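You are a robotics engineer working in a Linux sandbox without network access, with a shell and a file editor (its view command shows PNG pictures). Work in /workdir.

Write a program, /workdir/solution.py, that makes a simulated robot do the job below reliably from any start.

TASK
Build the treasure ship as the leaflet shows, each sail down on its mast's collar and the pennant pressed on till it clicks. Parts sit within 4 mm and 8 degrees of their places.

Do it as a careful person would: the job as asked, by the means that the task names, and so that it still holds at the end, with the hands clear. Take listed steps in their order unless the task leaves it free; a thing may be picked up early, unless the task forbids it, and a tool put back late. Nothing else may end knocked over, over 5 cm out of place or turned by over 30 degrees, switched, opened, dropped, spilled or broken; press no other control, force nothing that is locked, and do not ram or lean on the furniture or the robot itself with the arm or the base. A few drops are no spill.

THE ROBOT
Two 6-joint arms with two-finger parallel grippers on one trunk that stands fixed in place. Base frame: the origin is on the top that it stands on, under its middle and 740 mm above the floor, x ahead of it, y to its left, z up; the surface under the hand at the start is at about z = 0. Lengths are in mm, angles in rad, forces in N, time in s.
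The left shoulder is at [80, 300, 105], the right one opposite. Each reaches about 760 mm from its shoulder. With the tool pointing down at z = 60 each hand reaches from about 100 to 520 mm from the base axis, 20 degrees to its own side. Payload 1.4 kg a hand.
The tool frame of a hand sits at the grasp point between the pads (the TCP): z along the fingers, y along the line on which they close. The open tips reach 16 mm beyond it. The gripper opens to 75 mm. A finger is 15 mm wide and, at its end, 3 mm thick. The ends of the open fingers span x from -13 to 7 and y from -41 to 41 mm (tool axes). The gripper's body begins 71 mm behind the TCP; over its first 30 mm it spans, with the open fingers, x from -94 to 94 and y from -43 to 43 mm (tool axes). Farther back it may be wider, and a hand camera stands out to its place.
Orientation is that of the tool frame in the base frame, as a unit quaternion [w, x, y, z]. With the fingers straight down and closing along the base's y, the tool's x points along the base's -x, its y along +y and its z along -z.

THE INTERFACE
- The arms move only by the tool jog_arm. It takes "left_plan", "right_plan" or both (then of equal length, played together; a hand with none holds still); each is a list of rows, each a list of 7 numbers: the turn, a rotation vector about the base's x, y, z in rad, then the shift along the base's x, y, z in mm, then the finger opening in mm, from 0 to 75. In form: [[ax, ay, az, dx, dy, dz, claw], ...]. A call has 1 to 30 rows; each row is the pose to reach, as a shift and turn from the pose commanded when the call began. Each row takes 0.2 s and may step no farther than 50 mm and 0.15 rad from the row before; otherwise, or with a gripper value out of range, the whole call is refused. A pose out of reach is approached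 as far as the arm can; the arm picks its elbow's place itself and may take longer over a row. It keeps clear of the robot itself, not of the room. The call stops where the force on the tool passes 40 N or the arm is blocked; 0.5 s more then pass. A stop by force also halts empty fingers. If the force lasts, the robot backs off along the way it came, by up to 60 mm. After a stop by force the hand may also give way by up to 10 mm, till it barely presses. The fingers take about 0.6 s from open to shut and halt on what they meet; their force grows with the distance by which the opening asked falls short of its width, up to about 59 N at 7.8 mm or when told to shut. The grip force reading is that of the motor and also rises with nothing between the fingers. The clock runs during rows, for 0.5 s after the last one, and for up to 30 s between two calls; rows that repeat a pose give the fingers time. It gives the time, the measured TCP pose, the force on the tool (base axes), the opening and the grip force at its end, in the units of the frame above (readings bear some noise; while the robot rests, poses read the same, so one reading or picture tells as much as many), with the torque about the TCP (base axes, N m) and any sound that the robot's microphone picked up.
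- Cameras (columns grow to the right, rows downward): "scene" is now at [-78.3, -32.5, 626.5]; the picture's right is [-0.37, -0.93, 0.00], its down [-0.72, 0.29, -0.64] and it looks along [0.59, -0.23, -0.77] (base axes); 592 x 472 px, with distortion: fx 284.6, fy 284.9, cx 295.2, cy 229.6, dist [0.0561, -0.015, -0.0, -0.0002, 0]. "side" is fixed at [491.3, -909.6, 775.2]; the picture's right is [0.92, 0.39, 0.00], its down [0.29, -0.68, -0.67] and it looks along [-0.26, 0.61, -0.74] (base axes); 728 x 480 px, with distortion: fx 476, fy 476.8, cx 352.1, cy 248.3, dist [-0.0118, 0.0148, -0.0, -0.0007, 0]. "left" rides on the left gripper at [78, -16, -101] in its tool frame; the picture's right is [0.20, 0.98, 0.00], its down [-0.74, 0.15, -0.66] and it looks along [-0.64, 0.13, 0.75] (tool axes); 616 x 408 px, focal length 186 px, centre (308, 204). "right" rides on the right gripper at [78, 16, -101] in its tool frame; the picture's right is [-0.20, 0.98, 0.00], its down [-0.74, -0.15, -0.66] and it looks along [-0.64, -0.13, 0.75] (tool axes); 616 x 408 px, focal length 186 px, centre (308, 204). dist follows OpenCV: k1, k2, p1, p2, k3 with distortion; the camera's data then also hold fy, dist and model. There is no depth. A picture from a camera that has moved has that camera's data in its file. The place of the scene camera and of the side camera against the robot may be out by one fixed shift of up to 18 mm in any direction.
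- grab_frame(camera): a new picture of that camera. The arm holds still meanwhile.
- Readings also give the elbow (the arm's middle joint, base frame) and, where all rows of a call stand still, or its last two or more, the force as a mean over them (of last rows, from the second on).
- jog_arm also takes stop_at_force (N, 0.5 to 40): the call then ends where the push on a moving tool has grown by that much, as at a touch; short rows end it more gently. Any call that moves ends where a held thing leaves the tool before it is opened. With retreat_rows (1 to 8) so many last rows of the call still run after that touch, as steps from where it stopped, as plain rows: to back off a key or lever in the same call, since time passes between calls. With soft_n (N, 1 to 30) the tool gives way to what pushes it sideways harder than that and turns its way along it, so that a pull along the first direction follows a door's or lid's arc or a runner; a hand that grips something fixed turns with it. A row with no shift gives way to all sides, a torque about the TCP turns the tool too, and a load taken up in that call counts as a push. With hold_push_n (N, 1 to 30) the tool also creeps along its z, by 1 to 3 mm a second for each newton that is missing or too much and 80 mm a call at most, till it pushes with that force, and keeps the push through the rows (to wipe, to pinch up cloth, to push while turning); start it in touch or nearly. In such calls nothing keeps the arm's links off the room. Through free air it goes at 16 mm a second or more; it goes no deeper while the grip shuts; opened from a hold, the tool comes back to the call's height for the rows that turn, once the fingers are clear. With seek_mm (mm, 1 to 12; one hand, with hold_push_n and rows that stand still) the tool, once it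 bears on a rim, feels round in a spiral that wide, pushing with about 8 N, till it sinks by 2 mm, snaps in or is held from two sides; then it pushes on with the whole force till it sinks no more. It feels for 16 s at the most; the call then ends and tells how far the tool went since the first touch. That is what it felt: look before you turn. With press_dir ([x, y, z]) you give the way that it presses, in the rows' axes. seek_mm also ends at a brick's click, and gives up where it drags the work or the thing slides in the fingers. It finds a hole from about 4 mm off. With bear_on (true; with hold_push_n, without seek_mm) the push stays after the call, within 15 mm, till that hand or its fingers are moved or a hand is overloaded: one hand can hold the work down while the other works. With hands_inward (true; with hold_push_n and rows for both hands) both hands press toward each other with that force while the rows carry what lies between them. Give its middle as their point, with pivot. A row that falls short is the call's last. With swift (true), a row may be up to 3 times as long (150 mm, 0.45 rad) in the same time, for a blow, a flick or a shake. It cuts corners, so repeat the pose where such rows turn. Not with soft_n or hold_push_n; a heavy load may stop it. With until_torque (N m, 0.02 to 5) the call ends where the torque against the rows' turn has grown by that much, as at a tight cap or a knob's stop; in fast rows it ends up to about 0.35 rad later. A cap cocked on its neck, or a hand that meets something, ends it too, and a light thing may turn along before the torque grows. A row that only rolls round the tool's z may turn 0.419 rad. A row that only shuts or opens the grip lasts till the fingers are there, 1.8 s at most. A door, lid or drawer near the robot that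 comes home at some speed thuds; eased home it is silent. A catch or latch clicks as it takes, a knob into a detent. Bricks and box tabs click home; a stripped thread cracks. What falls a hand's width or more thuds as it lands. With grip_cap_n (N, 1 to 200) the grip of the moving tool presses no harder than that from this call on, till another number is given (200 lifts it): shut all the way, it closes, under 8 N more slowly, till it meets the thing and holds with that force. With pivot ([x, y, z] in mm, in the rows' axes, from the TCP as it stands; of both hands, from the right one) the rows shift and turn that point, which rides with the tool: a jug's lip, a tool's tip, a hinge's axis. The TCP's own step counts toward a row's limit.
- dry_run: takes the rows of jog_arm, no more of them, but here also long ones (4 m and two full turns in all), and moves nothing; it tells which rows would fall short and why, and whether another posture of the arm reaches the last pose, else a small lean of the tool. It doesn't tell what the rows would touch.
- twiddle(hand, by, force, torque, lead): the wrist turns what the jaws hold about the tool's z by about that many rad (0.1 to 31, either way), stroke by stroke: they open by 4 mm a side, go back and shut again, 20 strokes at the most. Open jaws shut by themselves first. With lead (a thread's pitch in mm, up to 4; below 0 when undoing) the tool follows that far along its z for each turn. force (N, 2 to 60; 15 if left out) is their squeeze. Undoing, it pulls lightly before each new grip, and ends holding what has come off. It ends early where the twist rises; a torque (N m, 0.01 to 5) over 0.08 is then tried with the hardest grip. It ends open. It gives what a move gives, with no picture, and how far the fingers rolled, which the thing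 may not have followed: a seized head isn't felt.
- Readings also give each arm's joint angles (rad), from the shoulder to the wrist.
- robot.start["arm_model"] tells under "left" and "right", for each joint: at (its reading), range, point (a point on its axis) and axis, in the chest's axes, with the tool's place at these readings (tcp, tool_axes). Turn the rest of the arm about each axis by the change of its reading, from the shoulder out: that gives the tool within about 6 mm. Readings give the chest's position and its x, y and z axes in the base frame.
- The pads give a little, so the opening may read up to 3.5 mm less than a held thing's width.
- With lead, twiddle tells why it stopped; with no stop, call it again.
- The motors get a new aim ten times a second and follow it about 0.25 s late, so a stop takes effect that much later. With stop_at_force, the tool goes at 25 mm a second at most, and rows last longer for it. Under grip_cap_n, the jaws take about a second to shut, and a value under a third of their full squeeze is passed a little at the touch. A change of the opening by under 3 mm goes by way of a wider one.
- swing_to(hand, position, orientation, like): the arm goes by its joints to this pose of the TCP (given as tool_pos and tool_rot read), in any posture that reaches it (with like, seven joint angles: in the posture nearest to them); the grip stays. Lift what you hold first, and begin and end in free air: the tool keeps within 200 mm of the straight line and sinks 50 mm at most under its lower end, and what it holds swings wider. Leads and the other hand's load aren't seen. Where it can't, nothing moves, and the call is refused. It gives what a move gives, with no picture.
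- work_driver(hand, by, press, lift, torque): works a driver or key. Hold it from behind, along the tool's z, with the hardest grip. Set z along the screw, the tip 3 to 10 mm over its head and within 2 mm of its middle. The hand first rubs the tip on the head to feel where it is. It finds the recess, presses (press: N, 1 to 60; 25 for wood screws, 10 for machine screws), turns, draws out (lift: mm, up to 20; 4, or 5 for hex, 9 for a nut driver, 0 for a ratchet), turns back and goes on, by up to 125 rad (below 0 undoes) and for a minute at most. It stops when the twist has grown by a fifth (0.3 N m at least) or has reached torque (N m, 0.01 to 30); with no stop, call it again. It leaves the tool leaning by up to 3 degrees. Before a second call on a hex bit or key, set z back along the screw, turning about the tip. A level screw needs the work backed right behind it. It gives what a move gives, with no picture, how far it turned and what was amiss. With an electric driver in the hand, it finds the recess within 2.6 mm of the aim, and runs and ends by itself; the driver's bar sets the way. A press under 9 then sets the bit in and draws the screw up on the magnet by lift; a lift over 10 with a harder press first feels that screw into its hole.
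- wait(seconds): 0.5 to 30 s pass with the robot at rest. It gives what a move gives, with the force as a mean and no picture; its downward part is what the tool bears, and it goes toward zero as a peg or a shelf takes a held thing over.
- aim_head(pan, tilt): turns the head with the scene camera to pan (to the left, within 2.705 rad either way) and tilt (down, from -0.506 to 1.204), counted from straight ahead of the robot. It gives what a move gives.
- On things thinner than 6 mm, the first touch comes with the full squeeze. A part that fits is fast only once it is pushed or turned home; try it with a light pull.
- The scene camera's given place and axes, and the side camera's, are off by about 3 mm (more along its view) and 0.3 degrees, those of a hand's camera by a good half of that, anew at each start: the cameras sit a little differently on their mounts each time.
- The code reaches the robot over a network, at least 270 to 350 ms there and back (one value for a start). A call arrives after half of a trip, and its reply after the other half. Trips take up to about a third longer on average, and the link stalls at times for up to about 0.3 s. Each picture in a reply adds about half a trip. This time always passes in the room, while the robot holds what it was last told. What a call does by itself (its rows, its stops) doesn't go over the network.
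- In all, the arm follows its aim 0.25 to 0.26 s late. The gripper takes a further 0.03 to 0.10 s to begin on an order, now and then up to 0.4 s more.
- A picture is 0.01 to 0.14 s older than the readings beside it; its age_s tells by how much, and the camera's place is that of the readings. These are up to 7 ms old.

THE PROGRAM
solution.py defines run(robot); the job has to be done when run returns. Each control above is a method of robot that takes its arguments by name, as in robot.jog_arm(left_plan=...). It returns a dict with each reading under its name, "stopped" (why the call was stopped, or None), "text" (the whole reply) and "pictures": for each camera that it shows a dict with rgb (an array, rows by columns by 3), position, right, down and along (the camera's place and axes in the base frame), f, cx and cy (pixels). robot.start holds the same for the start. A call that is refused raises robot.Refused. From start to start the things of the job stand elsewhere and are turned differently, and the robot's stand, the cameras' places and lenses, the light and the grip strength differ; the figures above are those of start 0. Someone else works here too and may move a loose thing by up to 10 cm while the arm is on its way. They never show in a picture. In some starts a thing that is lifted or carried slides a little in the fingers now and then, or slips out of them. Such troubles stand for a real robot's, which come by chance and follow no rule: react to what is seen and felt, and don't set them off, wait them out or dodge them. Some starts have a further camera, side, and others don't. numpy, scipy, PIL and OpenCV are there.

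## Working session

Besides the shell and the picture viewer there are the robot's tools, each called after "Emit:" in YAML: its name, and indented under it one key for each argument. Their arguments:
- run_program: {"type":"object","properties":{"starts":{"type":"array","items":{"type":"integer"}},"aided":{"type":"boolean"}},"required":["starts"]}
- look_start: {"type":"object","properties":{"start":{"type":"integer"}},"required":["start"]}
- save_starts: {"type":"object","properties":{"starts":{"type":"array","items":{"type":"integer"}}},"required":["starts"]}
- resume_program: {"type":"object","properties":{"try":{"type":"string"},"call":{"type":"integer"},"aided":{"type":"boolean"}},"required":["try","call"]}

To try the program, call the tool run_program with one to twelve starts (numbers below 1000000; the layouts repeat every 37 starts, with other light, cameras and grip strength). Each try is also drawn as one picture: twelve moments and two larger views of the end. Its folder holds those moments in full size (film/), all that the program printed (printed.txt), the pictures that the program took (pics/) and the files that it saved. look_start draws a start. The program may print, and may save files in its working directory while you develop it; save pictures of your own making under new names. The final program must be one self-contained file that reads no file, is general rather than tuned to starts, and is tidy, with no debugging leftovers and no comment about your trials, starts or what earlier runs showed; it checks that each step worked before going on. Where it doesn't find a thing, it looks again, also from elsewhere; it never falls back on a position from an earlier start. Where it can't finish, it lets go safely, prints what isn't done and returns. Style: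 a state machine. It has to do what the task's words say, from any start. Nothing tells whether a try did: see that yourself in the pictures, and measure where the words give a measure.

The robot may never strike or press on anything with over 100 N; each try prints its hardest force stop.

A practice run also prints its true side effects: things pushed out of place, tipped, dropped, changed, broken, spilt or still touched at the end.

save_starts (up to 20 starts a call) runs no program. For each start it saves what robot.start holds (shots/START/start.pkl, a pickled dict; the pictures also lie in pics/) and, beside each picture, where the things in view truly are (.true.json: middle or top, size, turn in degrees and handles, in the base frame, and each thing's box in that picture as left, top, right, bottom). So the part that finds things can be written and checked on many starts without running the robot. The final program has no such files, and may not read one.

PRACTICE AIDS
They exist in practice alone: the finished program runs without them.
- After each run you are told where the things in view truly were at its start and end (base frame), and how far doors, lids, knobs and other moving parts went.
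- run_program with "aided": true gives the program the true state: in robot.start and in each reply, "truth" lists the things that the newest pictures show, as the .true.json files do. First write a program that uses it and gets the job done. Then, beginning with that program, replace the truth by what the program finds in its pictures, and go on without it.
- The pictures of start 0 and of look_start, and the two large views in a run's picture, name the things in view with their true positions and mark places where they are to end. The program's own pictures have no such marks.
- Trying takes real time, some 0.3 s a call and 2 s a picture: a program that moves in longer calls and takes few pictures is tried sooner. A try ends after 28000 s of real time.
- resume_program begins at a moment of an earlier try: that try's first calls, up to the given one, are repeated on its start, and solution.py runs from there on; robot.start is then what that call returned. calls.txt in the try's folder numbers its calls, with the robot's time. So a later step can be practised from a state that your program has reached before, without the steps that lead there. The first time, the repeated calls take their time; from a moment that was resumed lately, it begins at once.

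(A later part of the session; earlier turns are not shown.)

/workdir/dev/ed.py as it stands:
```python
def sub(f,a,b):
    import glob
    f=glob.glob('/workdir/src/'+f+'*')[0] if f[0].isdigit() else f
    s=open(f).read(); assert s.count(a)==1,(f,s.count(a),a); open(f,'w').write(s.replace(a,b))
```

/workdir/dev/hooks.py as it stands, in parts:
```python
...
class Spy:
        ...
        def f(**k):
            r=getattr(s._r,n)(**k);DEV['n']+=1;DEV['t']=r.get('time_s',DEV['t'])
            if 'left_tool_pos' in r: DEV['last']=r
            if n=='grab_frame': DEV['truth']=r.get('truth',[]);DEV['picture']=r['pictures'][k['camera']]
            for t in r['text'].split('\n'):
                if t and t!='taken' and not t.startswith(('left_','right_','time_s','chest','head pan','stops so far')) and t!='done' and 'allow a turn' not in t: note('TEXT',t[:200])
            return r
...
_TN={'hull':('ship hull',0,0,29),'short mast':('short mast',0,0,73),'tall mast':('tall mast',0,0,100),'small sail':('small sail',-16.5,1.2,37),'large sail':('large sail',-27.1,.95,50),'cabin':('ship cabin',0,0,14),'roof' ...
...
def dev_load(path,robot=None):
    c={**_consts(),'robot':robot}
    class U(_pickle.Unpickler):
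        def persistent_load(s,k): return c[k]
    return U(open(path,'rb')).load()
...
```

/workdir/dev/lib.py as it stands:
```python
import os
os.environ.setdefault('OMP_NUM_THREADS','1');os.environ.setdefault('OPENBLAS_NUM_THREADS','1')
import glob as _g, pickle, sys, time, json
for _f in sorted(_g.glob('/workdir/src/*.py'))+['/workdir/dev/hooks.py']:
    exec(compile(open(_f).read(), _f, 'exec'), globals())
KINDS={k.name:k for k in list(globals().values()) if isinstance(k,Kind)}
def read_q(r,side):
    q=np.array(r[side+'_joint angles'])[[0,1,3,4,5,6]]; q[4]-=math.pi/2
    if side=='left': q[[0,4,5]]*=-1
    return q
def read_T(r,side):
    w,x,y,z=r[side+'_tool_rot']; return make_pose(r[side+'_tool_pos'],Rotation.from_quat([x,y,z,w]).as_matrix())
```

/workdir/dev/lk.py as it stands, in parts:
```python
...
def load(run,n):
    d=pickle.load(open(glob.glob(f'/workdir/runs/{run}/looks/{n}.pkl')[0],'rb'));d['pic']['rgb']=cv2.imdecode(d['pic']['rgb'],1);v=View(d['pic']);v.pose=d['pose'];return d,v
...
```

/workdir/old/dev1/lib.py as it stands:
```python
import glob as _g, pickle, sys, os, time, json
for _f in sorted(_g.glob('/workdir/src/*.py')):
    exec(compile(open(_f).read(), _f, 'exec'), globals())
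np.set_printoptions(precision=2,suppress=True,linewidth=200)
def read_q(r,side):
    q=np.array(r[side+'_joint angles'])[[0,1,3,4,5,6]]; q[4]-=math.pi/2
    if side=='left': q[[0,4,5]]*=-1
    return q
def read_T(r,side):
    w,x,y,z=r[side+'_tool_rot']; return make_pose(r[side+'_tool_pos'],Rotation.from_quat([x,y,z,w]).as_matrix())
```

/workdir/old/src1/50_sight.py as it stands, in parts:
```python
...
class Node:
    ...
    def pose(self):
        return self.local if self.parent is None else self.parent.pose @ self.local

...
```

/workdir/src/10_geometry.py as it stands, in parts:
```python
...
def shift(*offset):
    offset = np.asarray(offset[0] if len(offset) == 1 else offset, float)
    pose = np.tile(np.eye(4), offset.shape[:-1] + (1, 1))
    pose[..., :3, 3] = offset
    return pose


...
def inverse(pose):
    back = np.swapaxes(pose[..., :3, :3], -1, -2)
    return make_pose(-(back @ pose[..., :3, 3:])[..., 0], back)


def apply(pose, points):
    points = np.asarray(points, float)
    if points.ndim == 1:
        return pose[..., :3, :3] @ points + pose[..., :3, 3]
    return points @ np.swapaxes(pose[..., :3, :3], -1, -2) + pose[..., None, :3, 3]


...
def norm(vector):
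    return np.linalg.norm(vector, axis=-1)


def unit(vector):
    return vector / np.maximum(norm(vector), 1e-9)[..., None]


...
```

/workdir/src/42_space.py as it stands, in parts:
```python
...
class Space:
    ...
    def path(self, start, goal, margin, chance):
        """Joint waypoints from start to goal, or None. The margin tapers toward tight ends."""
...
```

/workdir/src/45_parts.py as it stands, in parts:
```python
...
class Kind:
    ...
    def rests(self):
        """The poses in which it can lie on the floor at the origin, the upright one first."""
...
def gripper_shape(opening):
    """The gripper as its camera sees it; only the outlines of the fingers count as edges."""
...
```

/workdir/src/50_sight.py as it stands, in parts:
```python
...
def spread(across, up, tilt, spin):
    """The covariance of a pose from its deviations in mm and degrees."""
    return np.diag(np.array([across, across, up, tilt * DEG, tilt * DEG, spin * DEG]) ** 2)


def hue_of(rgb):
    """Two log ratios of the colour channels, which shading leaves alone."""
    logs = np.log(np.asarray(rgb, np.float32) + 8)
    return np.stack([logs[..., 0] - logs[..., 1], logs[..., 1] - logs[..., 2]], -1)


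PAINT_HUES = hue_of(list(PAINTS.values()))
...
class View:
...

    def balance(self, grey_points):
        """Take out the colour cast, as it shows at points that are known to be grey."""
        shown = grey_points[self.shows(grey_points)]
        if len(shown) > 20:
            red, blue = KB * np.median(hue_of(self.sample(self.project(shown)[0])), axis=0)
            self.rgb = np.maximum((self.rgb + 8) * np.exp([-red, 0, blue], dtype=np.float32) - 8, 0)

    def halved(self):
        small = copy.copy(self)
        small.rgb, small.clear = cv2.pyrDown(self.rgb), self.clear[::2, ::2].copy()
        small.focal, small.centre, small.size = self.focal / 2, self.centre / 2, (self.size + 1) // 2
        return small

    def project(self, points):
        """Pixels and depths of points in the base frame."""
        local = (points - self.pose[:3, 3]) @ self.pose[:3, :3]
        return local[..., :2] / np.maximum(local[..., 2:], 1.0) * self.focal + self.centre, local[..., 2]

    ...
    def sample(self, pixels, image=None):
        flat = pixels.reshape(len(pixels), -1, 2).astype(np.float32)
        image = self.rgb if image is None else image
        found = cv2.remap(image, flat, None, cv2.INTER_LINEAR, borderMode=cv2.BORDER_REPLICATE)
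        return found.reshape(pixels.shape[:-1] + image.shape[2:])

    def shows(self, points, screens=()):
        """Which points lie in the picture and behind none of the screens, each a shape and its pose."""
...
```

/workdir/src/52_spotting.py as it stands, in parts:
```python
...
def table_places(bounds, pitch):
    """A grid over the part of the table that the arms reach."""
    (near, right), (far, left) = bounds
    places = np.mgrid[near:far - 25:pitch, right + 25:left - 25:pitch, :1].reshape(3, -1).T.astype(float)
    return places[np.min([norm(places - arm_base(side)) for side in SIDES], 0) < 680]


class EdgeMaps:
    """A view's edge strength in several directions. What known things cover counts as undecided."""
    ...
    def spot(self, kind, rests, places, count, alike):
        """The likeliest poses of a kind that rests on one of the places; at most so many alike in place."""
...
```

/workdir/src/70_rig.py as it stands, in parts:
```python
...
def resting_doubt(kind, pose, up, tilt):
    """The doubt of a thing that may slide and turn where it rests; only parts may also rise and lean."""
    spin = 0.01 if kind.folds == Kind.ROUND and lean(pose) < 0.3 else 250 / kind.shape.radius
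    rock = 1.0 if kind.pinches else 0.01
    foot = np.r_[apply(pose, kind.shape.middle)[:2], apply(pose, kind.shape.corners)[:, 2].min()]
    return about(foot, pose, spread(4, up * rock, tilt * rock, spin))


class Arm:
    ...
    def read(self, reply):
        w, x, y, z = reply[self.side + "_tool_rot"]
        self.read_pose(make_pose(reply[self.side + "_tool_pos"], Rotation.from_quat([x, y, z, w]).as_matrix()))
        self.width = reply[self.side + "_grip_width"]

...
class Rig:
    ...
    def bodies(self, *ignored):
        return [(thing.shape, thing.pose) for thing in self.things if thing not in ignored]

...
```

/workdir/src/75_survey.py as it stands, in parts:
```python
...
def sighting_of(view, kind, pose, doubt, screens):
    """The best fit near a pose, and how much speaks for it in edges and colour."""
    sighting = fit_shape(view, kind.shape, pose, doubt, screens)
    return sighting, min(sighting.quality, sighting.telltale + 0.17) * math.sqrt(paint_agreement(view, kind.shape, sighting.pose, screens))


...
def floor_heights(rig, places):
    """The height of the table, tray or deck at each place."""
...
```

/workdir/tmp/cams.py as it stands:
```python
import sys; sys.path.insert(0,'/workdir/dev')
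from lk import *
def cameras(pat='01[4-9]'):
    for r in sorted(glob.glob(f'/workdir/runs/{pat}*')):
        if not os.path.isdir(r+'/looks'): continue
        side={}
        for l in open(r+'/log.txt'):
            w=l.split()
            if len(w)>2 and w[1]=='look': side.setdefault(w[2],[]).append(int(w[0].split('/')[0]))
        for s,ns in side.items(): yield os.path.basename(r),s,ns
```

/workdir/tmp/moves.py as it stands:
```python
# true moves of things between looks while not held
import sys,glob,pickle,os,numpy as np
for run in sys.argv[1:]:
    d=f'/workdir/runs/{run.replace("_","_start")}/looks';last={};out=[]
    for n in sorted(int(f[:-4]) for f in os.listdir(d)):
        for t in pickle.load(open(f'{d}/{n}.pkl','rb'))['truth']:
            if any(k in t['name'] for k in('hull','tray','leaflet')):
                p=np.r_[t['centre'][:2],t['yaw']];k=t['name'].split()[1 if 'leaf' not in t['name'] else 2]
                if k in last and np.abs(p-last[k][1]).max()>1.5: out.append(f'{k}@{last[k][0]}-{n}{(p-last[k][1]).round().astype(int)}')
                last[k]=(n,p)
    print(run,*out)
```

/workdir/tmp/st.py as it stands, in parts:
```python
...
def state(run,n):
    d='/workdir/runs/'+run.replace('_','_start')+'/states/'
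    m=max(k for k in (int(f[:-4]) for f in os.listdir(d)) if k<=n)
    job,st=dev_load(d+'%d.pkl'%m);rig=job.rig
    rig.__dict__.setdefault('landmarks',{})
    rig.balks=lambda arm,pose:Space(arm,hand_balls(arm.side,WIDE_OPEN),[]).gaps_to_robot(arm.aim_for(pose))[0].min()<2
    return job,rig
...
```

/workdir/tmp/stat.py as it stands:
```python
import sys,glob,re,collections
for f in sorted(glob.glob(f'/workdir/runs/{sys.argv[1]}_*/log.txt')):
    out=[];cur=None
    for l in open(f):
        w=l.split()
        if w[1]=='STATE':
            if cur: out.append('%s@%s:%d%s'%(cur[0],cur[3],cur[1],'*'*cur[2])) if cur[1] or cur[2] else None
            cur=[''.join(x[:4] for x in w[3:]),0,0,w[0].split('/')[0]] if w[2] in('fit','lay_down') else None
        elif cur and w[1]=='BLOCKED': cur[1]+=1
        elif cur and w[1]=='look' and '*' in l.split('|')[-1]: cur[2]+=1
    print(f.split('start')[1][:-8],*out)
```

```bash
cd /workdir/tmp; cat > e.py <<'E'
import sys; sys.path.insert(0,'/workdir/dev')
from ed import sub
s=open('/workdir/src/50_sight.py').read()
a=s.index("    def balance(self"); b=s.index("    def halved(")
s=s[:a]+'''    def hue_at(self, points):
        return np.median(hue_of(self.sample(self.project(points[self.shows(points)])[0])), axis=0)

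    def balance(self, cast):
        """Take out a colour cast."""
        self.rgb = np.maximum((self.rgb + 8) * np.exp([-cast[0], 0, cast[1]], dtype=np.float32) - 8, 0)

'''+s[b:]
open('/workdir/src/50_sight.py','w').write(s)
E
python e.py; cat > bench.py <<'E'
# builds a set of true and ghost candidates from recorded looks
from cams import *
import lib
rng=np.random.default_rng(0);items=[]
for run,s,ns in cameras('01[79]'):
    if s=='s': continue
    tints=[]
    for n in ns[:60]:
        d,v=load(run,n);tints.append(v.hue_at(apply(d['tool'],gripper_shape(round(d['width']/2)*2).skin)))
    later=[n for n in ns if n>60]
    first=min(int(f[:-4]) for f in os.listdir(f'/workdir/runs/{run}/states') if f!='0.pkl')
    job,_=dev_load(f'/workdir/runs/{run}/states/{first}.pkl');rig=job.rig
    if len(rig.things)<8: continue
    places=table_places(rig.table,3);places[:,2]=floor_heights(rig,places);places=places[places[:,2]<30]
    for i,n in enumerate([n for n in ns if n<=first][1:8]):
        d,v=load(run,n);cast=0.8*np.median(tints[:i+2],0);eye=v.pose[:3,3]
        g=(gripper_shape(round(d['width']/2)*2),d['tool']);fix=[(KINDS[k].shape,p) for k,p in d['all'] if not KINDS[k].pinches]+[g]
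        cands=[(t.kind.name,t.pose,1) for t in rig.things if t.kind.pinches and norm(t.middle-eye)<390 and v.shows(apply(t.pose,t.shape.skin[::4]),rig.bodies(t)+[g]).mean()>0.9]
        maps=EdgeMaps(v,fix);pl=places[norm(places-eye)<390]
        for k in rng.choice([BARREL,BARREL,CHEST,CABIN,PENNANT,SMALL_SAIL,RUDDER],2,replace=False):
            for p in maps.spot(k,k.rests[:2],pl,3,1):
                m=apply(p,k.shape.middle)
                if all(norm(np.cross(unit(m-eye),np.array(t['centre'])-eye))>30 for t in d['truth'] if t['name']==lib._TN[k.name][0]) and v.shows(apply(p,k.shape.skin[::4]),fix).mean()>0.5: cands.append((k.name,p,0))
        items.append((run,s,n,cast,cands))
pickle.dump(items,open('/workdir/tmp/bench.pkl','wb'));print(len(items),sum(len(i[-1]) for i in items))
E
time python bench.py
cat > bench2.py <<'E'
from cams import *
import lib
np.set_printoptions(precision=2)
items=pickle.load(open('/workdir/tmp/bench.pkl','rb'))
NEW={'deck':(.16,.325),'red':(.92,.24),'wood':(.29,.35),'brown':(.38,.41),'yellow':(.175,1.02),'green':(-.62,.2),'blue':(-.38,-.6),'white':(.03,.12),'canvas':(.10,.255),'dark':(.2,.225),'felt':(-.18,-.31)}
OLD=lib.PAINT_HUES.copy()
for cfg in sys.argv[1:]:
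    lib.KK,lib.K0,lib.KS,bal=eval(cfg);lib.PAINT_HUES[:]=OLD
    if bal==1:
        for k,h in NEW.items(): lib.PAINT_HUES[PAINT[k]]=h
    R=[]
    for run,s,n,cast,cands in items:
        d,v=load(run,n)
        if bal: v.balance(cast)
        fix=[(KINDS[k].shape,p) for k,p in d['all'] if not KINDS[k].pinches]+[(gripper_shape(round(d['width']/2)*2),d['tool'])]
        for k,p,t in cands:
            si,sc=sighting_of(v,KINDS[k],p,resting_doubt(KINDS[k],p,1,3)+spread(2,1,.3,.3),fix)
            if si.count>=20: R.append((run[9:]+s,k,t,sc))
    print(cfg)
    for k in sorted({r[1] for r in R}):
        T,G=([r[3] for r in R if r[1]==k and r[2]==t] for t in (1,0))
        print('  %-11s'%k,len(T),np.percentile(T,[3,10,50]),len(G),np.percentile(G,[50,90,98]) if G else '')
    print('  cams',*['%s %.2f'%(c,np.mean([r[3] for r in R if r[0]==c and r[2]])) for c in ('45l','45r','47l','47r','66r','73r','73l','55l','2r','68r')])
E
(python bench2.py 0,0,1,0 0,0,1,1 > b1.txt &  python bench2.py 1.3,.55,1.2,1 2.2,.5,1.0,1 > b2.txt; wait); cat b1.txt b2.txt
```

```text
Still running in the background as job /tmp/bash_jobs.1000/8e5240ac82f6 (pid 7440).
```

```bash
cat /tmp/bash_jobs.1000/8e5240ac82f6/std*; cat /workdir/tmp/b1.txt; ps aux | grep bench | head
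```

```text
agent     7466  0.0  0.0   4320  2672 ?        S    23:24   0:00 grep benchcat: /workdir/tmp/b1.txt: No such file or directory
```

```bash
cat /tmp/bash_jobs.1000/8e5240ac82f6/std*
```

```text
real	12m53.797s
user	12m51.543s
sys	0m1.108s
Traceback (most recent call last):
  File "/workdir/tmp/bench2.py", line 22, in <module>
    print('  %-11s'%k,len(T),np.percentile(T,[3,10,50]),len(G),np.percentile(G,[50,90,98]) if G else '')
                             ~~~~~~~~~~~~~^^^^^^^^^^^^^
IndexError: index -1 is out of bounds for axis 0 with size 0
Traceback (most recent call last):
  File "/workdir/tmp/bench2.py", line 22, in <module>
    print('  %-11s'%k,len(T),np.percentile(T,[3,10,50]),len(G),np.percentile(G,[50,90,98]) if G else '')
                             ~~~~~~~~~~~~~^^^^^^^^^^^^^
IndexError: index -1 is out of bounds for axis 0 with size 0
263 1792
0,0,1,0
  barrel      70 [0.52 0.57 0.65] 330 [0.3  0.43 0.53]
  cabin       45 [0.59 0.63 0.76] 205 [0.2  0.3  0.38]
  chest       52 [0.58 0.61 0.72] 192 [0.25 0.38 0.44]
  large sail  39 [0.55 0.58 0.7 ] 0 
  pennant     34 [0.66 0.69 0.76] 206 [0.29 0.43 0.54]
  roof        42 [0.59 0.6  0.73] 0 
1.3,.55,1.2,1
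  barrel      70 [0.53 0.6  0.7 ] 330 [0.32 0.46 0.53]
  cabin       45 [0.64 0.67 0.8 ] 205 [0.22 0.32 0.39]
  chest       52 [0.57 0.62 0.74] 192 [0.24 0.39 0.46]
  large sail  39 [0.62 0.65 0.73] 0 
  pennant     34 [0.68 0.71 0.78] 206 [0.28 0.42 0.52]
  roof        42 [0.59 0.63 0.72] 0 
```

```bash
cd /workdir/tmp; sed -i 's/np.percentile(T,\[3,10,50\])/np.percentile(T or [0],[3,10,50])/' bench2.py; (python bench2.py 0,0,1,0 1.3,.55,1.2,1 > b1.txt &  python bench2.py 0,0,1,1 2.4,.5,1.0,1 > b2.txt; wait); cat b1.txt b2.txt | grep -E "^[0-9]|cams|barrel|small|pennant"; cd ../dev; ../lg 019_45 655 678 | grep -v sag | cut -c1-180; SZ=400 PAD=60 python lk.py 019_45 41 661 665 667
```

```text
0,0,1,0
  barrel      70 [0.52 0.57 0.65] 330 [0.3  0.43 0.53]
  pennant     34 [0.66 0.69 0.76] 206 [0.29 0.43 0.54]
  small sail  74 [0.52 0.57 0.7 ] 172 [0.27 0.45 0.55]
  cams 45l 0.66 45r 0.81 47l 0.61 47r 0.83 66r 0.64 73r 0.67 73l 0.72 55l 0.70 2r 0.71 68r 0.83
1.3,.55,1.2,1
  barrel      70 [0.53 0.6  0.7 ] 330 [0.32 0.46 0.53]
  pennant     34 [0.68 0.71 0.78] 206 [0.28 0.42 0.52]
  small sail  74 [0.58 0.63 0.75] 172 [0.28 0.47 0.55]
  cams 45l 0.70 45r 0.83 47l 0.67 47r 0.83 66r 0.73 73r 0.72 73l 0.75 55l 0.74 2r 0.76 68r 0.83
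0,0,1,1
  barrel      70 [0.5  0.56 0.66] 330 [0.3  0.45 0.53]
  pennant     34 [0.66 0.68 0.77] 206 [0.28 0.43 0.52]
  small sail  74 [0.52 0.6  0.74] 172 [0.27 0.47 0.55]
  cams 45l 0.66 45r 0.83 47l 0.67 47r 0.83 66r 0.68 73r 0.70 73l 0.75 55l 0.74 2r 0.72 68r 0.83
2.4,.5,1.0,1
  barrel      70 [0.55 0.6  0.7 ] 330 [0.33 0.46 0.53]
  pennant     34 [0.7  0.71 0.76] 206 [0.29 0.43 0.52]
  small sail  74 [0.62 0.65 0.77] 172 [0.3  0.48 0.55]
  cams 45l 0.70 45r 0.83 47l 0.68 47r 0.83 66r 0.74 73r 0.72 73l 0.75 55l 0.75 2r 0.76 68r 0.83
655/1732 look l | hull 0.71 e0.9,1.3,-0.0 y0 t0/0 z0 | tall mast 0.61 e0.7,0.3,-0.1 y0 t1/1 z16 | large sail 0.65 e0.6,0.8,0.4 y-0 t2/2 z98
655/1732 STATE choose large sail
655/1732 ===== move pennant right cost 14.1 w 16 at [ 7.7 -7.7 23.9] [-0.4 0.4 -0.9] pitch [35, 29] from [ 481. -416. 6.] LAST [381. -94. 205.] -96
655/1732 STATE fetch pennant
658/1754 look r | rig 0.77 | pennant 0.86* e-5.9,-6.9,5.3 y-0 t1/0 z0
660/1758 look r | rig 0.77 | pennant 0.84 e-5.7,-6.9,4.9 y-1 t1/0 z0
662/1762 look r | rig 0.79 | pennant 0.90 e-5.3,-6.4,4.4 y-1 t1/0 z0
664/1766 look r | rig 0.78 | pennant 0.88 e-4.3,-5.2,3.1 y-2 t1/0 z0
666/1770 look r | rig 0.78 | pennant 0.89 e-3.8,-4.6,2.5 y-2 t1/0 z0
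668/1773 look r | rig 0.77 | pennant 0.86 e-3.3,-4.0,2.1 y-1 t1/0 z0
669/1776 grasp [-0.4 0.9 -0. ] 0.0 16
671/1780 SETBACK the pennant has got away from the fingers
671/1780 STATE recover pennant
673/1782 look r | rig 0.80 | hull 0.78 e-0.2,1.6,-0.0 y0 t0/0 z0
675/1794 look r | rig 0.95 
675/1794 found pennant 1.43 e-0.6,0.2,0.2 y0 t90/90 z-7
677/1799 look r | rig 0.87 
677/1799 STATE choose pennant
677/1799 SETBACK no way to bring the pennant to its place
677/1799 STATE recover pennant
677/1799 STATE choose pennant
677/1799 SETBACK no way to bring the pennant to its place
677/1799 STATE recover pennant
677/1799 STATE choose pennant
677/1799 SETBACK no way to bring the pennant to its place
677/1799 STATE recover pennant
677/1799 STATE choose pennant
677/1799 SETBACK no way to bring the pennant to its place
677/1799 STATE recover pennant
677/1799 STATE choose pennant
677/1799 SETBACK no way to bring the pennant to its place
677/1799 STATE recover pennant
677/1799 STATE choose pennant
677/1799 SETBACK no way to bring the pennant to its place
677/1799 STATE recover pennant
677/1799 STATE choose pennant
677/1799 SETBACK no way to bring the pennant to its place
677/1799 STATE recover pennant
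677/1799 STATE choose pennant
677/1799 STATE review NoneTraceback (most recent call last):
  File "/workdir/dev/lk.py", line 9, in <module>
    d,v=load(run,n);it=[(KINDS[k].shape,p) for k,p,q in d['things']]
        ~~~~^^^^^^^
  File "/workdir/dev/lk.py", line 4, in load
    d=pickle.load(open(glob.glob(f'/workdir/runs/{run}/looks/{n}.pkl')[0],'rb'));d['pic']['rgb']=cv2.imdecode(d['pic']['rgb'],1);v=View(d['pic']);v.pose=d['pose'];return d,v
                       ~~~~~~~~~~~~~~~~~~~~~~~~~~~~~~~~~~~~~~~~~~~~~~~^^^
IndexError: list index out of range
```

```bash
cd /workdir/dev; SZ=400 PAD=60 python lk.py 019_45 41 658 668 675
```

```text
(no output)
```

View /workdir/tmp/a.png

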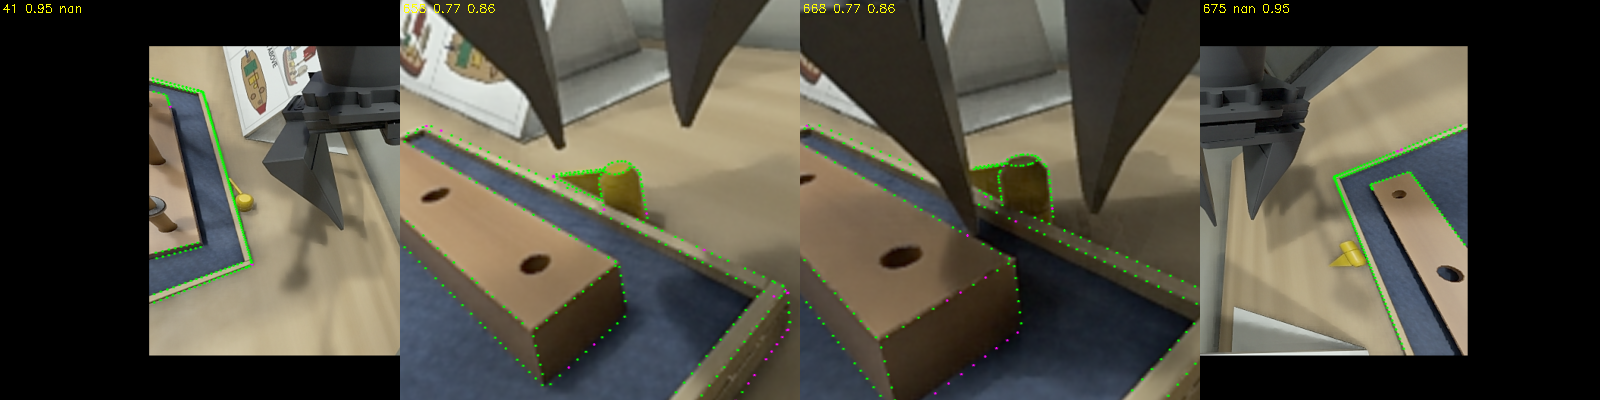

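```bash
cd /workdir/tmp; python st.py "019_66:569:fore sail"; ../lg 019_66 0 600 "=====|SETBACK|found small" | cut -c1-170; python moves.py 019_66; cat feas2.py
```

```text
019_66 fore sail {'left': array([ 0.3,  0.4, -0.2, -3.7,  0.1,  0.2]), 'right': array([-0.9,  0.7,  0.2,  0.1, -2.9,  0.2])}
 at [ 641.4 -378.6   -0.1] yaw 177 lean 2 low -0.4 first [0 0] last [94  4] stations 0 cost inf
53/168 found small sail 1.35 e0.5,-5.4,0.0 y-1 t2/0 z0
62/197 found small sail 1.73 e199.1,240.1,-0.0 y113 t2/0 z0
156/477 ===== move barrel right cost 3.9 w 20 at [-1.5 0. 32. ] [ 0. 0. -1.] pitch [0, 0] from [ 364. -132. 0.] LAST [ 234. -281. 30.] -62
216/654 ===== move barrel right cost 4.1 w 20 at [-1.5 0. 32. ] [ 0. 0. -1.] pitch [0, 0] from [340. 33. 8.] LAST [ 235. -241. 30.] 88
242/709 ===== move chest right cost 4.9 w 40 at [-1.5 0. 29. ] [ 0. 0. -1.] pitch [1, 0] from [98. 54. 0.] LAST [ 302. -263. 30.] -2
276/782 ===== move cabin right cost 4.1 w 42 at [ 0. 1.5 26. ] [ 0. 0. -1.] pitch [0, 0] from [191. -25. 0.] LAST [ 357. -266. 40.] -2
331/896 ===== move roof right cost 5.3 w 48 at [ 0. 1.1 21. ] [ 0. -0.3 -1. ] pitch [15, 15] from [ 145. -135. 0.] LAST [ 357. -266. 60.] 178
349/936 SETBACK the cabin isn't seen where it should be
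364/972 ===== move roof right cost 4.9 w 48 at [ 0. 1.5 21. ] [ 0. 0. -1.] pitch [0, 0] from [ -20. -612. 0.] LAST [ 357. -266. 61.] -2
388/1024 ===== move rudder right cost 17.5 w 6.0 at [ 6.9 0. 51.8] [-0.7 0. -0.7] pitch [46, 45] from [415. 171. 8.] LAST [ 417. -268. 6.] 178
443/1145 ===== move short mast right cost 4.0 w 8 at [ -4.3 0. 104.3] [ 0.5 0. -0.9] pitch [30, 30] from [ 412. -420. 8.] LAST [ 395. -267. 16.] 58
468/1199 ===== move tall mast right cost 4.9 w 10 at [ 4.3 0. 163.7] [-0.5 0. -0.9] pitch [30, 30] from [ 412. -491. 8.] LAST [ 269. -263. 16.] -167
499/1261 ===== move short mast right cost 4.1 w 8 at [ -4.3 0. 104.3] [ 0.5 0. -0.9] pitch [30, 30] from [ 412. -561. 8.] LAST [ 195. -259. 16.] -3
524/1316 ===== move small sail right cost 13.3 w 58.7 at [-16.4 13.3 32.1] [ 0. -0.5 -0.9] pitch [28, 29] from [ 468. -611. 0.] LAST [ 395. -267. 82.] 138
569/1427 SETBACK no way to bring the fore sail to its place
569/1427 SETBACK no way to bring the fore sail to its place
569/1427 SETBACK no way to bring the fore sail to its place
569/1427 SETBACK no way to bring the fore sail to its place
569/1427 SETBACK no way to bring the fore sail to its place
569/1427 SETBACK no way to bring the fore sail to its place
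569/1427 SETBACK no way to bring the fore sail to its place
569/1427 SETBACK no way to bring the fore sail to its place
569/1427 ===== move large sail right cost 13.7 w 3.0 at [-32.8 10. 85. ] [ 0. 0. -1.] pitch [0, 0] from [ 332. -481. 8.] to [ 251. -450. 8.] 180
595/1501 ===== move large sail right cost 6.7 w 20.45 at [ 4.4 1.2 66.9] [-0.7 0. -0.7] pitch [45, 46] from [ 253. -451. 8.] LAST [ 267. -263. 100.] 178
019_66 cargo@400-402[-10  24 -18] cargo@402-404[-4 -4 -1]
import sys,time; sys.path.insert(0,'/workdir/dev')
from lay import *
os.chdir('/workdir/tmp')
LEAF=pickle.load(open('leaf.pkl','rb')) if os.path.exists('leaf.pkl') else {}
def setup(i):
    class R: start=pickle.load(open(f'/workdir/shots/{i}/start.pkl','rb'))
    rig=Rig(R);rig.balks=lambda arm,pose:Space(arm,hand_balls(arm.side,WIDE_OPEN),[]).gaps_to_robot(arm.aim_for(pose))[0].min()<2
    if i not in LEAF:
        v=View(R.start['pictures']['scene']);v.blot_balls(np.vstack([a.balls() for a in rig.arms.values()]))
        f=max((fit_shape(v,LEAFLET.shape,shift(605,y,0)@turn(2,-math.pi/2),spread(15,6,.3,1)) for y in range(-240,241,30)),key=lambda f:f.quality)
        LEAF[i]=shift(*f.pose[:2,3],0)@turn(2,heading(f.pose));pickle.dump(LEAF,open('leaf.pkl','wb'))
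    for k,p in layout(i): rig.note_resting(Thing(k),LEAF[i] if k is LEAFLET else shift(0,0,max(0,-p[2,3])+4*(i==36 and k is PENNANT)+3*(i in(8,31) and k is ROOF))@p)
    if i==9:
        t=min((t for t in rig.things if t.kind is SMALL_SAIL),key=lambda t:norm(t.pose[:2,3]-(476,-39)));rig.note_resting(t,shift(437.3,-27.4,10.45)@turn(2,-131*DEG)@turn(0,-math.pi/2))
    if 'SEED' in os.environ:
        g=np.random.default_rng(int(os.environ['SEED'])*100+i)
        for a in rig.arms.values():
            p=a.tool.pose;a.linkage.move(g.normal(size=12)*np.sqrt(np.diag(Linkage.DOUBT))*np.r_[np.ones(6),np.ones(6)*.5]);a.linkage.parent.local=shift((p-a.tool.pose)[:3,3])@a.linkage.parent.local
    x,y=LEAF[i][:2,3];rig.table=(_,right),(far,left)=np.array([(-20,y-610),(x+120,y+610)])
    rig.barriers+=[block(2000,2000,2000,shift(x,y,0)) for x,y in((far+1000,0),(0,left+1020),(0,right-1020))]
    return rig
if __name__=='__main__':
  for i in map(int,sys.argv[1:]):
    rig=setup(i);done={None:[t for t in rig.things if t.kind is HULL][0]};out=[];t0=time.time()
    for s in STEPS:
        if s.bearer not in done: continue
        b=done[s.bearer];parts=[t for t in rig.things if t.kind is s.kind and t not in done.values()];o=''
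        if not parts: continue
        th=parts[0]
        try:
            for n in range(5):
                m=plan_move(rig,parts,s,b.pose@shift(s.seat),[]);o+=m.arm.side[0]+('%.0f'%m.cost if n==0 else '');th=m.thing
                if m.last: break
                rig.note_resting(th,m.target);o+='_'*int(lean(m.target)>.3)
            if s.kind in SAILS:
                rig.note_seated(th,b,inverse(b.pose)@m.target);o+='(%.0f'%(heading(th.local)/DEG)
                for n in range(4):
                    if abs(heading(th.local))<.02: break
                    st=plan_stroke(rig,th);th.local=th.local@turn(2,st.angle);o+=st.arm.side[0]
                o+=')'
        except (Setback,AttributeError): o+='FAIL:'+s.name
        rig.note_seated(th,b,shift(s.seat));done[s.name]=th;out.append(o)
    print(i,*out,'%.0fs'%(time.time()-t0),flush=True)
```

```bash
cd /workdir; W=200 ./lg 019_66 343 352 | grep -v sag;  W=200 ./lg 019_66 388 443 | grep -v sag | head -50; cd dev; SZ=400 PAD=60 python lk.py 019_66 349 400 402 404
```

```text
343/921 look r | hull 0.70 e2.9,-5.0,-0.0 y-0 t0/0 z0 | roof 0.58 e2.2,-4.6,0.2 y-0 t1/1 z35
343/921 in hand [-0.3 -0. -1.3 0. -0.3 -0. ] 47.4
343/921 STATE fit roof
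345/928 look r | hull 0.73 e2.7,-5.6,-0.0 y-0 t0/0 z0 | rig 0.75 | cabin 0.41 e2.3,-6.5,-0.0 y-0 t0/0 z40 | roof 0.66 e2.0,-6.3,1.0 y0 t3/2 z89
347/932 look r | hull 0.75 e2.7,-5.6,-0.0 y-0 t0/0 z0 | cabin 0.43* e2.3,-6.4,-0.0 y-0 t0/0 z40 | roof 0.61 e2.1,-6.4,1.3 y-0 t1/1 z80
347/932 poise 21.0 [ 0.1 0. 20.8] [-0. -0.1 0.1]
349/936 look r | hull 0.76 e2.7,-5.6,-0.0 y-0 t0/0 z0 | cabin 0.36 e2.3,-6.4,-0.0 y-0 t0/0 z40 | roof 0.61 e1.9,-6.3,1.1 y-0 t1/1 z71
349/936 SETBACK the cabin isn't seen where it should be
349/936 STATE recover roof
388/1024 look r | hull 0.75 e2.9,-5.0,-0.0 y-0 t0/0 z0 | rig 0.80 | cabin 0.65 e2.6,-5.7,-0.2 y-0 t0/0 z40 | roof 0.64 e2.6,-5.7,-0.4 y-1 t1/0 z61
388/1024 STATE choose roof
388/1024 ===== move rudder right cost 17.5 w 6.0 at [ 6.9 0. 51.8] [-0.7 0. -0.7] pitch [46, 45] from [415. 171. 8.] LAST [ 417. -268. 6.] 178
388/1024 STATE fetch rudder
390/1032 look r | cargo 0.77 | rudder 0.56 e3.8,-4.9,1.1 y-0 t2/1 z7
392/1035 look r | cargo 0.77 | rudder 0.62* e5.9,-5.5,1.4 y-5 t2/1 z7
394/1039 look r | cargo 0.82 | rudder 0.59* e7.9,-5.5,1.1 y-11 t3/1 z7
396/1043 look r | cargo 0.82 | rudder 0.60* e9.6,-5.3,0.2 y-16 t3/1 z7
398/1047 look r | cargo 0.79 | rudder 0.50* e11.4,-3.8,-1.3 y-21 t4/1 z7
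400/1051 look r | cargo 0.74 | rudder 0.44 e11.4,-3.7,-1.3 y-21 t4/1 z7
401/1054 grasp [3.5 0. 3.8] 5.8 6.0
402/1054 look r | cargo 0.30** | rudder 0.63 e5.4,-5.1,-1.0 y-1 t3/2 z8
404/1058 look r | cargo 0.57** | rudder 0.50 e4.5,-5.2,0.7 y0 t3/2 z69
404/1058 in hand [ 4.2 -0.3 2.6 0.1 0.3 -0.1] 5.0
404/1058 STATE fit rudder
406/1062 look r | rig 0.74 | rudder 0.39 e3.4,-6.0,-0.2 y-1 t0/3 z53
408/1066 look r | rig 0.75 | rudder 0.36 e3.1,-6.2,-0.4 y-0 t0/4 z52
410/1072 look r | rig 0.76 | rudder 0.33 e3.2,-6.3,-0.1 y-0 t0/4 z52
411/1072 look l | hull 0.66 e3.0,-5.1,-0.0 y-0 t0/0 z0 | rudder 0.56 e3.1,-6.2,0.2 y-0 t2/4 z52
411/1072 ACROSS [-0.8 0.1 1. -0.1 -1.7 0.2]
412/1079 poise 47.0 [-0.3 0.4 46.8] [ 0. -1.7 0.1]
414/1082 look r | rig 0.70 | rudder 0.36 e2.5,-5.3,0.7 y-0 t0/2 z51
414/1082 poise 47.0 [-0.8 0.4 45.7] [0. 0.1 0. ]
416/1086 look r | rig 0.69 | rudder nan e3.4,-6.6,-0.3 y-0 t0/2 z28
416/1086 poise 23.5 [ 0.2 0. 22.7] [-0.1 -0.1 0. ]
417/1089 lower 11 [ 4. 0.6 16.6 -0. -1.2 -0. ]
417/1089 BLOCKED 16.64 18
420/1094 look r | rig 0.70 | rudder nan e3.2,-6.3,-0.7 y-0 t0/2 z28
422/1100 look r | rig 0.71 | rudder nan e3.4,-6.4,-0.6 y-0 t0/2 z28
423/1100 look l | hull 0.72 e3.0,-5.2,-0.0 y-0 t0/0 z0 | cargo 0.77 | rudder 0.41 e3.4,-6.5,-0.6 y-0 t0/2 z29
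423/1100 ACROSS [0. 0. 0. 0. 0. 0.]
424/1106 poise 23.5 [ 0.2 -0.9 22.3] [-0.1 -0.2 -0.1]
426/1109 look r | rig 0.70 | rudder nan e2.8,-5.7,-0.3 y-0 t0/2 z30
426/1109 poise 23.5 [-0.5 -0.1 23.7] [-0.1 0. 0. ]
427/1112 lower 11 [ 0.8 -0. 16. 0.1 -0.6 -0.2]
427/1112 BLOCKED 16.04 18
430/1117 look r | rig 0.71 | rudder nan e3.1,-6.6,-0.7 y-0 t0/1 z30
430/1117 poise 23.5 [ 0.3 0.4 24.3] [ 0.2 0. -0. ]
431/1120 lower 11 [ 4.2 0.9 16.8 0.2 -1.3 -0.3]
431/1120 BLOCKED 16.81 18
434/1125 look r | rig 0.69 | rudder nan e2.7,-6.0,-0.8 y-0 t0/1 z30
434/1125 poise 23.5 [-0.1 -0.5 24.2] [-0. -0.1 -0.1]
435/1128 lower 11 [ 1. 0.4 12. 0.2 -0.4 -0.1]
436/1131 lower 4 [ 1.4 0. 5.1 0.1 -0.3 -0.2]
437/1133 lower -6 [ 1.8 0. -0.9 -0.2 -0.7 -0.2]
440/1140 STATE check rudder
441/1140 look r | rig 0.67 | rudder nan e2.3,-5.6,0.0 y-0 t0/1 z6
443/1145 look r | hull 0.65 e3.0,-5.3,-0.0 y-0 t0/0 z0 | rudder 0.53 e2.7,-5.4,-0.1 y-0 t1/1 z6
443/1145 STATE choose rudder
443/1145 ===== move short mast right cost 4.0 w 8 at [ -4.3 0. 104.3] [ 0.5 0. -0.9] pitch [30, 30] from [ 412. -420. 8.] LAST [ 395. -267. 16.] 58
```

View /workdir/tmp/a.png

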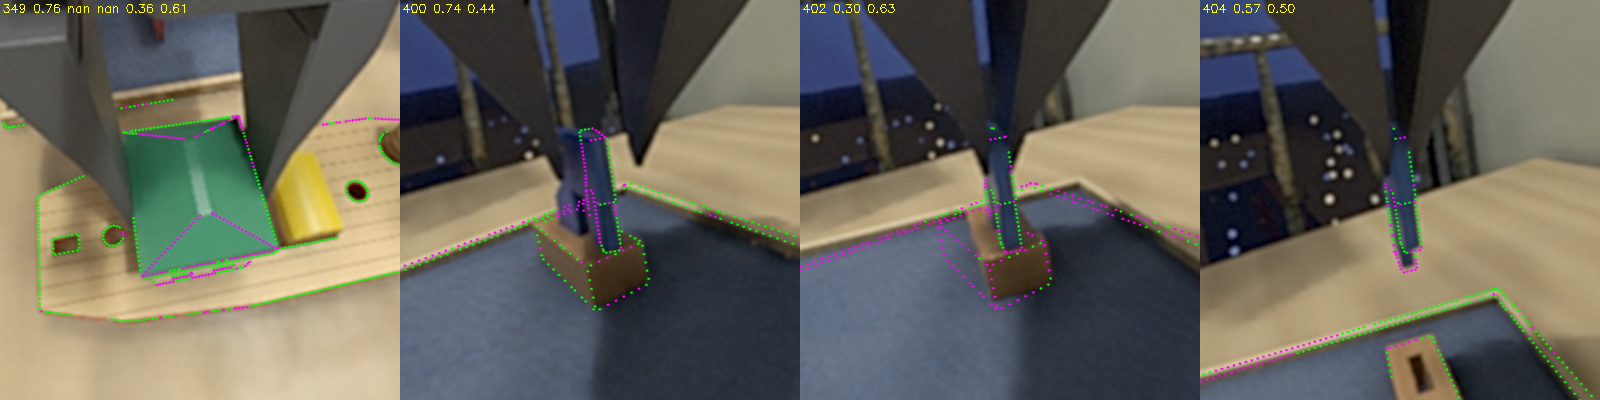

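```bash
cd /workdir/tmp; cat > p2.py <<'E'
from st import *
for s in (39,41,45,46,47,55,65,66,68,71,72,73):
    job,rig=state('019_%d'%s,230)
    tray=[t for t in rig.things if t.kind is CARGO_TRAY][0]
    for t in rig.things:
        if t.kind is RUDDER: print(s,t.parent is tray,dd(inverse(tray.pose)@t.pose,shift(-44.7,70,8)))
E
python p2.py; cd ..; for s in 39 41 45 46 55 65 66 68 71 72 73; do echo $s $(grep -E "found rudder" runs/019_start$s/log.txt) $(grep -E "move rudder" runs/019_start$s/log.txt | cut -d' ' -f5-22 | head -1); done; python tmp/stat.py 019
```

```text
39 True [-0.   0.  -0.1  0.6  0.7  0.6]
41 True [-0.2  0.1  0.1  0.8  1.4 -0.9]
45 True [ 0.3  0.   0.2 -1.7  0.8  1.8]
46 True [ 0.1  0.1  0.   0.5  1.1 -0.6]
55 False [-0.2 -0.9 49.4  0.3  0.8  0.1]
65 False [ 0.2  0.3 49.2 -1.5  1.8  0.8]
66 True [ 0.1  0.1  0.2  0.7  1.3 -0.2]
68 True [-0.   0.  -0.1  0.1  0.8 -0.3]
71 False [262.1  65.   -1.8  -1.4  -0.3 -92.5]
72 False [ 355.2 -219.2   -1.6   -1.4   -1.4   86.9]
73 True [0.1 0.2 0.  0.2 1.  0.7]
39 25/124 found rudder 1.56 e1.7,4.2,0.1 y1 t1/1 z7 left cost 4.5 w 6.0 at [-10. 0. 55.3] [ 0.3 0.
41 31/97 found rudder 1.46 e1.0,-1.9,0.4 y-1 t2/1 z7 left cost 4.2 w 6.0 at [-4.5 0. 56. ] [ 0. 0. -1.] pitch
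45 87/318 found rudder 1.17 e1.1,2.2,0.4 y2 t2/1 z7 left cost 4.4 w 6.0 at [-10. 0. 55.3] [ 0.3 0.
46 42/143 found rudder 1.44 e-1.2,-1.6,0.3 y-0 t1/1 z7 left cost 5.3 w 6.0 at [-12. 0. 55.3] [-0.3 0.
55 30/98 found rudder 1.26 e2.2,1.5,0.0 y1 t1/1 z7 left cost 12.3 w 6.0 at [-10.3 0. 47. ] [ 0.5 0.
65 44/146 found rudder 1.42 e0.4,0.9,0.3 y1 t1/1 z7 left cost 4.1 w 6.0 at [-4.5 0. 56. ] [ 0. 0. -1.] pitch
66 44/141 found rudder 1.3 e3.3,-3.3,0.5 y-0 t2/1 z7 right cost 17.5 w 6.0 at [ 6.9 0. 51.8] [-0.7 0. -0.7] pitch
68 24/70 found rudder 1.36 e0.2,10.2,0.1 y-0 t1/1 z7 left cost 4.1 w 6.0 at [-4.5 0. 56. ] [ 0. 0. -1.] pitch
71 39/126 found rudder 1.38 e4.9,-1.0,0.4 y1 t1/1 z7 right cost 7.6 w 6.0 at [ 2.1 0. 52. ] [-0.7 0. -0.7]
72 52/178 found rudder 1.37 e-2.0,2.3,0.2 y0 t1/1 z7 left cost 5.6 w 6.0 at [-14.5 0. 56. ] [ 0. 0.
73 33/108 found rudder 1.56 e0.5,0.6,0.2 y0 t1/1 z7 left cost 4.5 w 6.0 at [-10. 0. 55.3] [ 0.3 0.
39 starbarr@113:1 roof@301:0* rudd@330:10 rudd@465:10 rudd@642:10 rudd@769:10 rudd@986:10 rudd@1161:10
41
45 portbarr@159:1 rudd@353:1
46 largsail@487:1
47 starbarr@167:1 ches@201:1 aftmast@387:7
55
65 roof@179:0** rudd@219:1
66 ches@255:1 cabi@288:5 rudd@404:3 largsail@607:1
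68 starbarr@124:3 rudd@253:4
71 portbarr@94:1 rudd@171:3
72 foresail@362:1 largsail@424:1*
73
```

```bash
cd /workdir; W=170 ./lg 019_39 312 362 | grep -v sag | sed 's/| cargo [0-9.]* //'; cd dev; SZ=400 PAD=50 python lk.py 019_39 328 330 334 336
```

```text
312/1393 lower 0 [ 1.7 -0.6 0.5 -0.2 -0.4 0.2]
313/1396 lower -6 [ 1.3 0.7 0.8 0.2 -0.7 0.5]
316/1402 STATE check roof
317/1402 look r | hull 0.79 e3.6,3.8,-0.0 y-0 t0/0 z0 | cabin 0.72 e3.3,3.3,0.3 y0 t0/0 z40 | roof 0.77 e3.3,3.6,-0.2 y1 t0/0 z61
317/1402 STATE choose roof
317/1402 ===== move rudder left cost 4.5 w 6.0 at [-10. 0. 55.3] [ 0.3 0. -1. ] pitch [14, 15] from [348. 124. 8.] LAST [302. -79. 6.] -88
317/1402 STATE fetch rudder
320/1412 look l | rudder 0.69 e2.6,3.5,0.4 y1 t1/1 z7
322/1415 look l | rudder 0.77 e2.8,3.7,0.4 y1 t1/1 z7
324/1419 look l | rudder 0.78 e2.8,3.8,0.4 y1 t1/1 z7
326/1423 look l | rudder 0.76 e2.7,3.8,0.4 y1 t1/1 z7
327/1426 grasp [ 0.8 -0.5 0.7] 5.3 6.0
328/1426 look l | rudder 0.69 e2.7,4.1,0.4 y1 t1/2 z8
330/1430 look l | rudder 0.67 e2.8,3.7,0.7 y1 t2/2 z55
330/1430 in hand [ 1.3 0.1 0.8 -0. 0.2 0. ] 5.3
330/1430 STATE fit rudder
332/1433 look l | hull 0.71 e3.5,3.8,-0.0 y-0 t0/0 z0 | rudder 0.61 e3.9,4.6,0.7 y-0 t1/1 z59
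334/1436 look l | hull 0.70 e3.6,3.8,-0.0 y-0 t0/0 z0 | rudder 0.61 e3.3,4.7,0.1 y-0 t0/1 z54
336/1444 look l | hull 0.70 e3.7,3.9,-0.0 y-0 t0/0 z0 | rudder 0.63 e3.3,5.1,0.5 y-0 t1/1 z54
337/1444 look r | hull 0.76 e3.7,3.8,-0.0 y-0 t0/0 z0 | rudder 0.66 e3.5,3.9,0.4 y-0 t0/1 z54
337/1444 ACROSS [-0.2 0.5 -0.1 -0.3 0.6 0. ]
339/1454 poise 47.0 [-1.8 -0.9 48.3] [ 0.4 -0.1 -0.1]
341/1457 look l | hull 0.71 e3.7,3.8,-0.0 y-0 t0/0 z0 | rudder 0.63 e4.0,3.6,1.0 y-0 t0/0 z24
341/1457 poise 23.5 [ 0.8 0.7 18.9] [0.3 0.1 0.1]
343/1461 look l | hull 0.71 e3.7,3.9,-0.0 y-0 t0/0 z0 | rudder 0.60 e3.9,4.1,0.6 y-0 t0/0 z31
343/1461 poise 23.5 [-0.3 -1.1 25.6] [-0.2 0.1 -0. ]
345/1464 look l | hull 0.73 e3.7,3.9,-0.0 y-0 t0/0 z0 | rudder 0.63 e4.0,3.5,0.1 y-0 t0/0 z33
345/1464 poise 23.5 [ 1. -0.8 27.2] [-0.3 -0.2 -0.1]
346/1468 lower 11 [ 0.3 -0.2 12.3 -0.2 -0.2 0.2]
347/1470 lower 4 [ 0.3 -0.3 8.9 -0.3 -0.3 -0. ]
347/1470 BLOCKED 8.85 18
350/1475 look l | hull 0.72 e3.7,3.9,-0.0 y-0 t0/0 z0 | rudder 0.63 e3.7,3.3,0.1 y-0 t0/0 z27
352/1482 look l | hull 0.71 e3.8,3.9,-0.0 y-0 t0/0 z0 | rudder 0.64 e3.9,4.7,0.1 y-0 t0/0 z28
353/1482 look r | hull 0.76 e3.6,3.9,-0.0 y-0 t0/0 z0 | rudder 0.64 e3.9,4.5,-0.6 y-0 t0/0 z28
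353/1482 ACROSS [ 0.8 -0.2 0.8 0.2 0.3 0.1]
354/1488 poise 23.5 [-0.2 0.6 21.3] [ 0.4 0.1 -0.2]
355/1491 lower 11 [-0.9 -0.1 8.3 0.2 0.2 -0. ]
356/1494 lower 4 [-0.2 -0. 7.9 -0.3 -0.3 -0.1]
357/1496 lower -6 [ 0.1 0.1 7.4 -0.6 -0.4 0.1]
357/1496 BLOCKED 7.43 18
360/1501 look l | hull 0.73 e3.5,3.9,-0.0 y-0 t0/0 z0 | rudder 0.59 e3.9,3.5,-0.1 y-0 t0/1 z31
360/1501 poise 23.5 [ 0.9 -0.3 25. ] [-0.2 -0.1 0. ]
362/1505 look l | hull 0.68 e3.8,4.0,-0.0 y-0 t0/0 z0 | rudder 0.61 e4.2,4.6,-0.2 y-0 t0/0 z28
362/1505 poise 23.5 [-0.3 -0.2 21.8] [0. 0.1 0.1]
```

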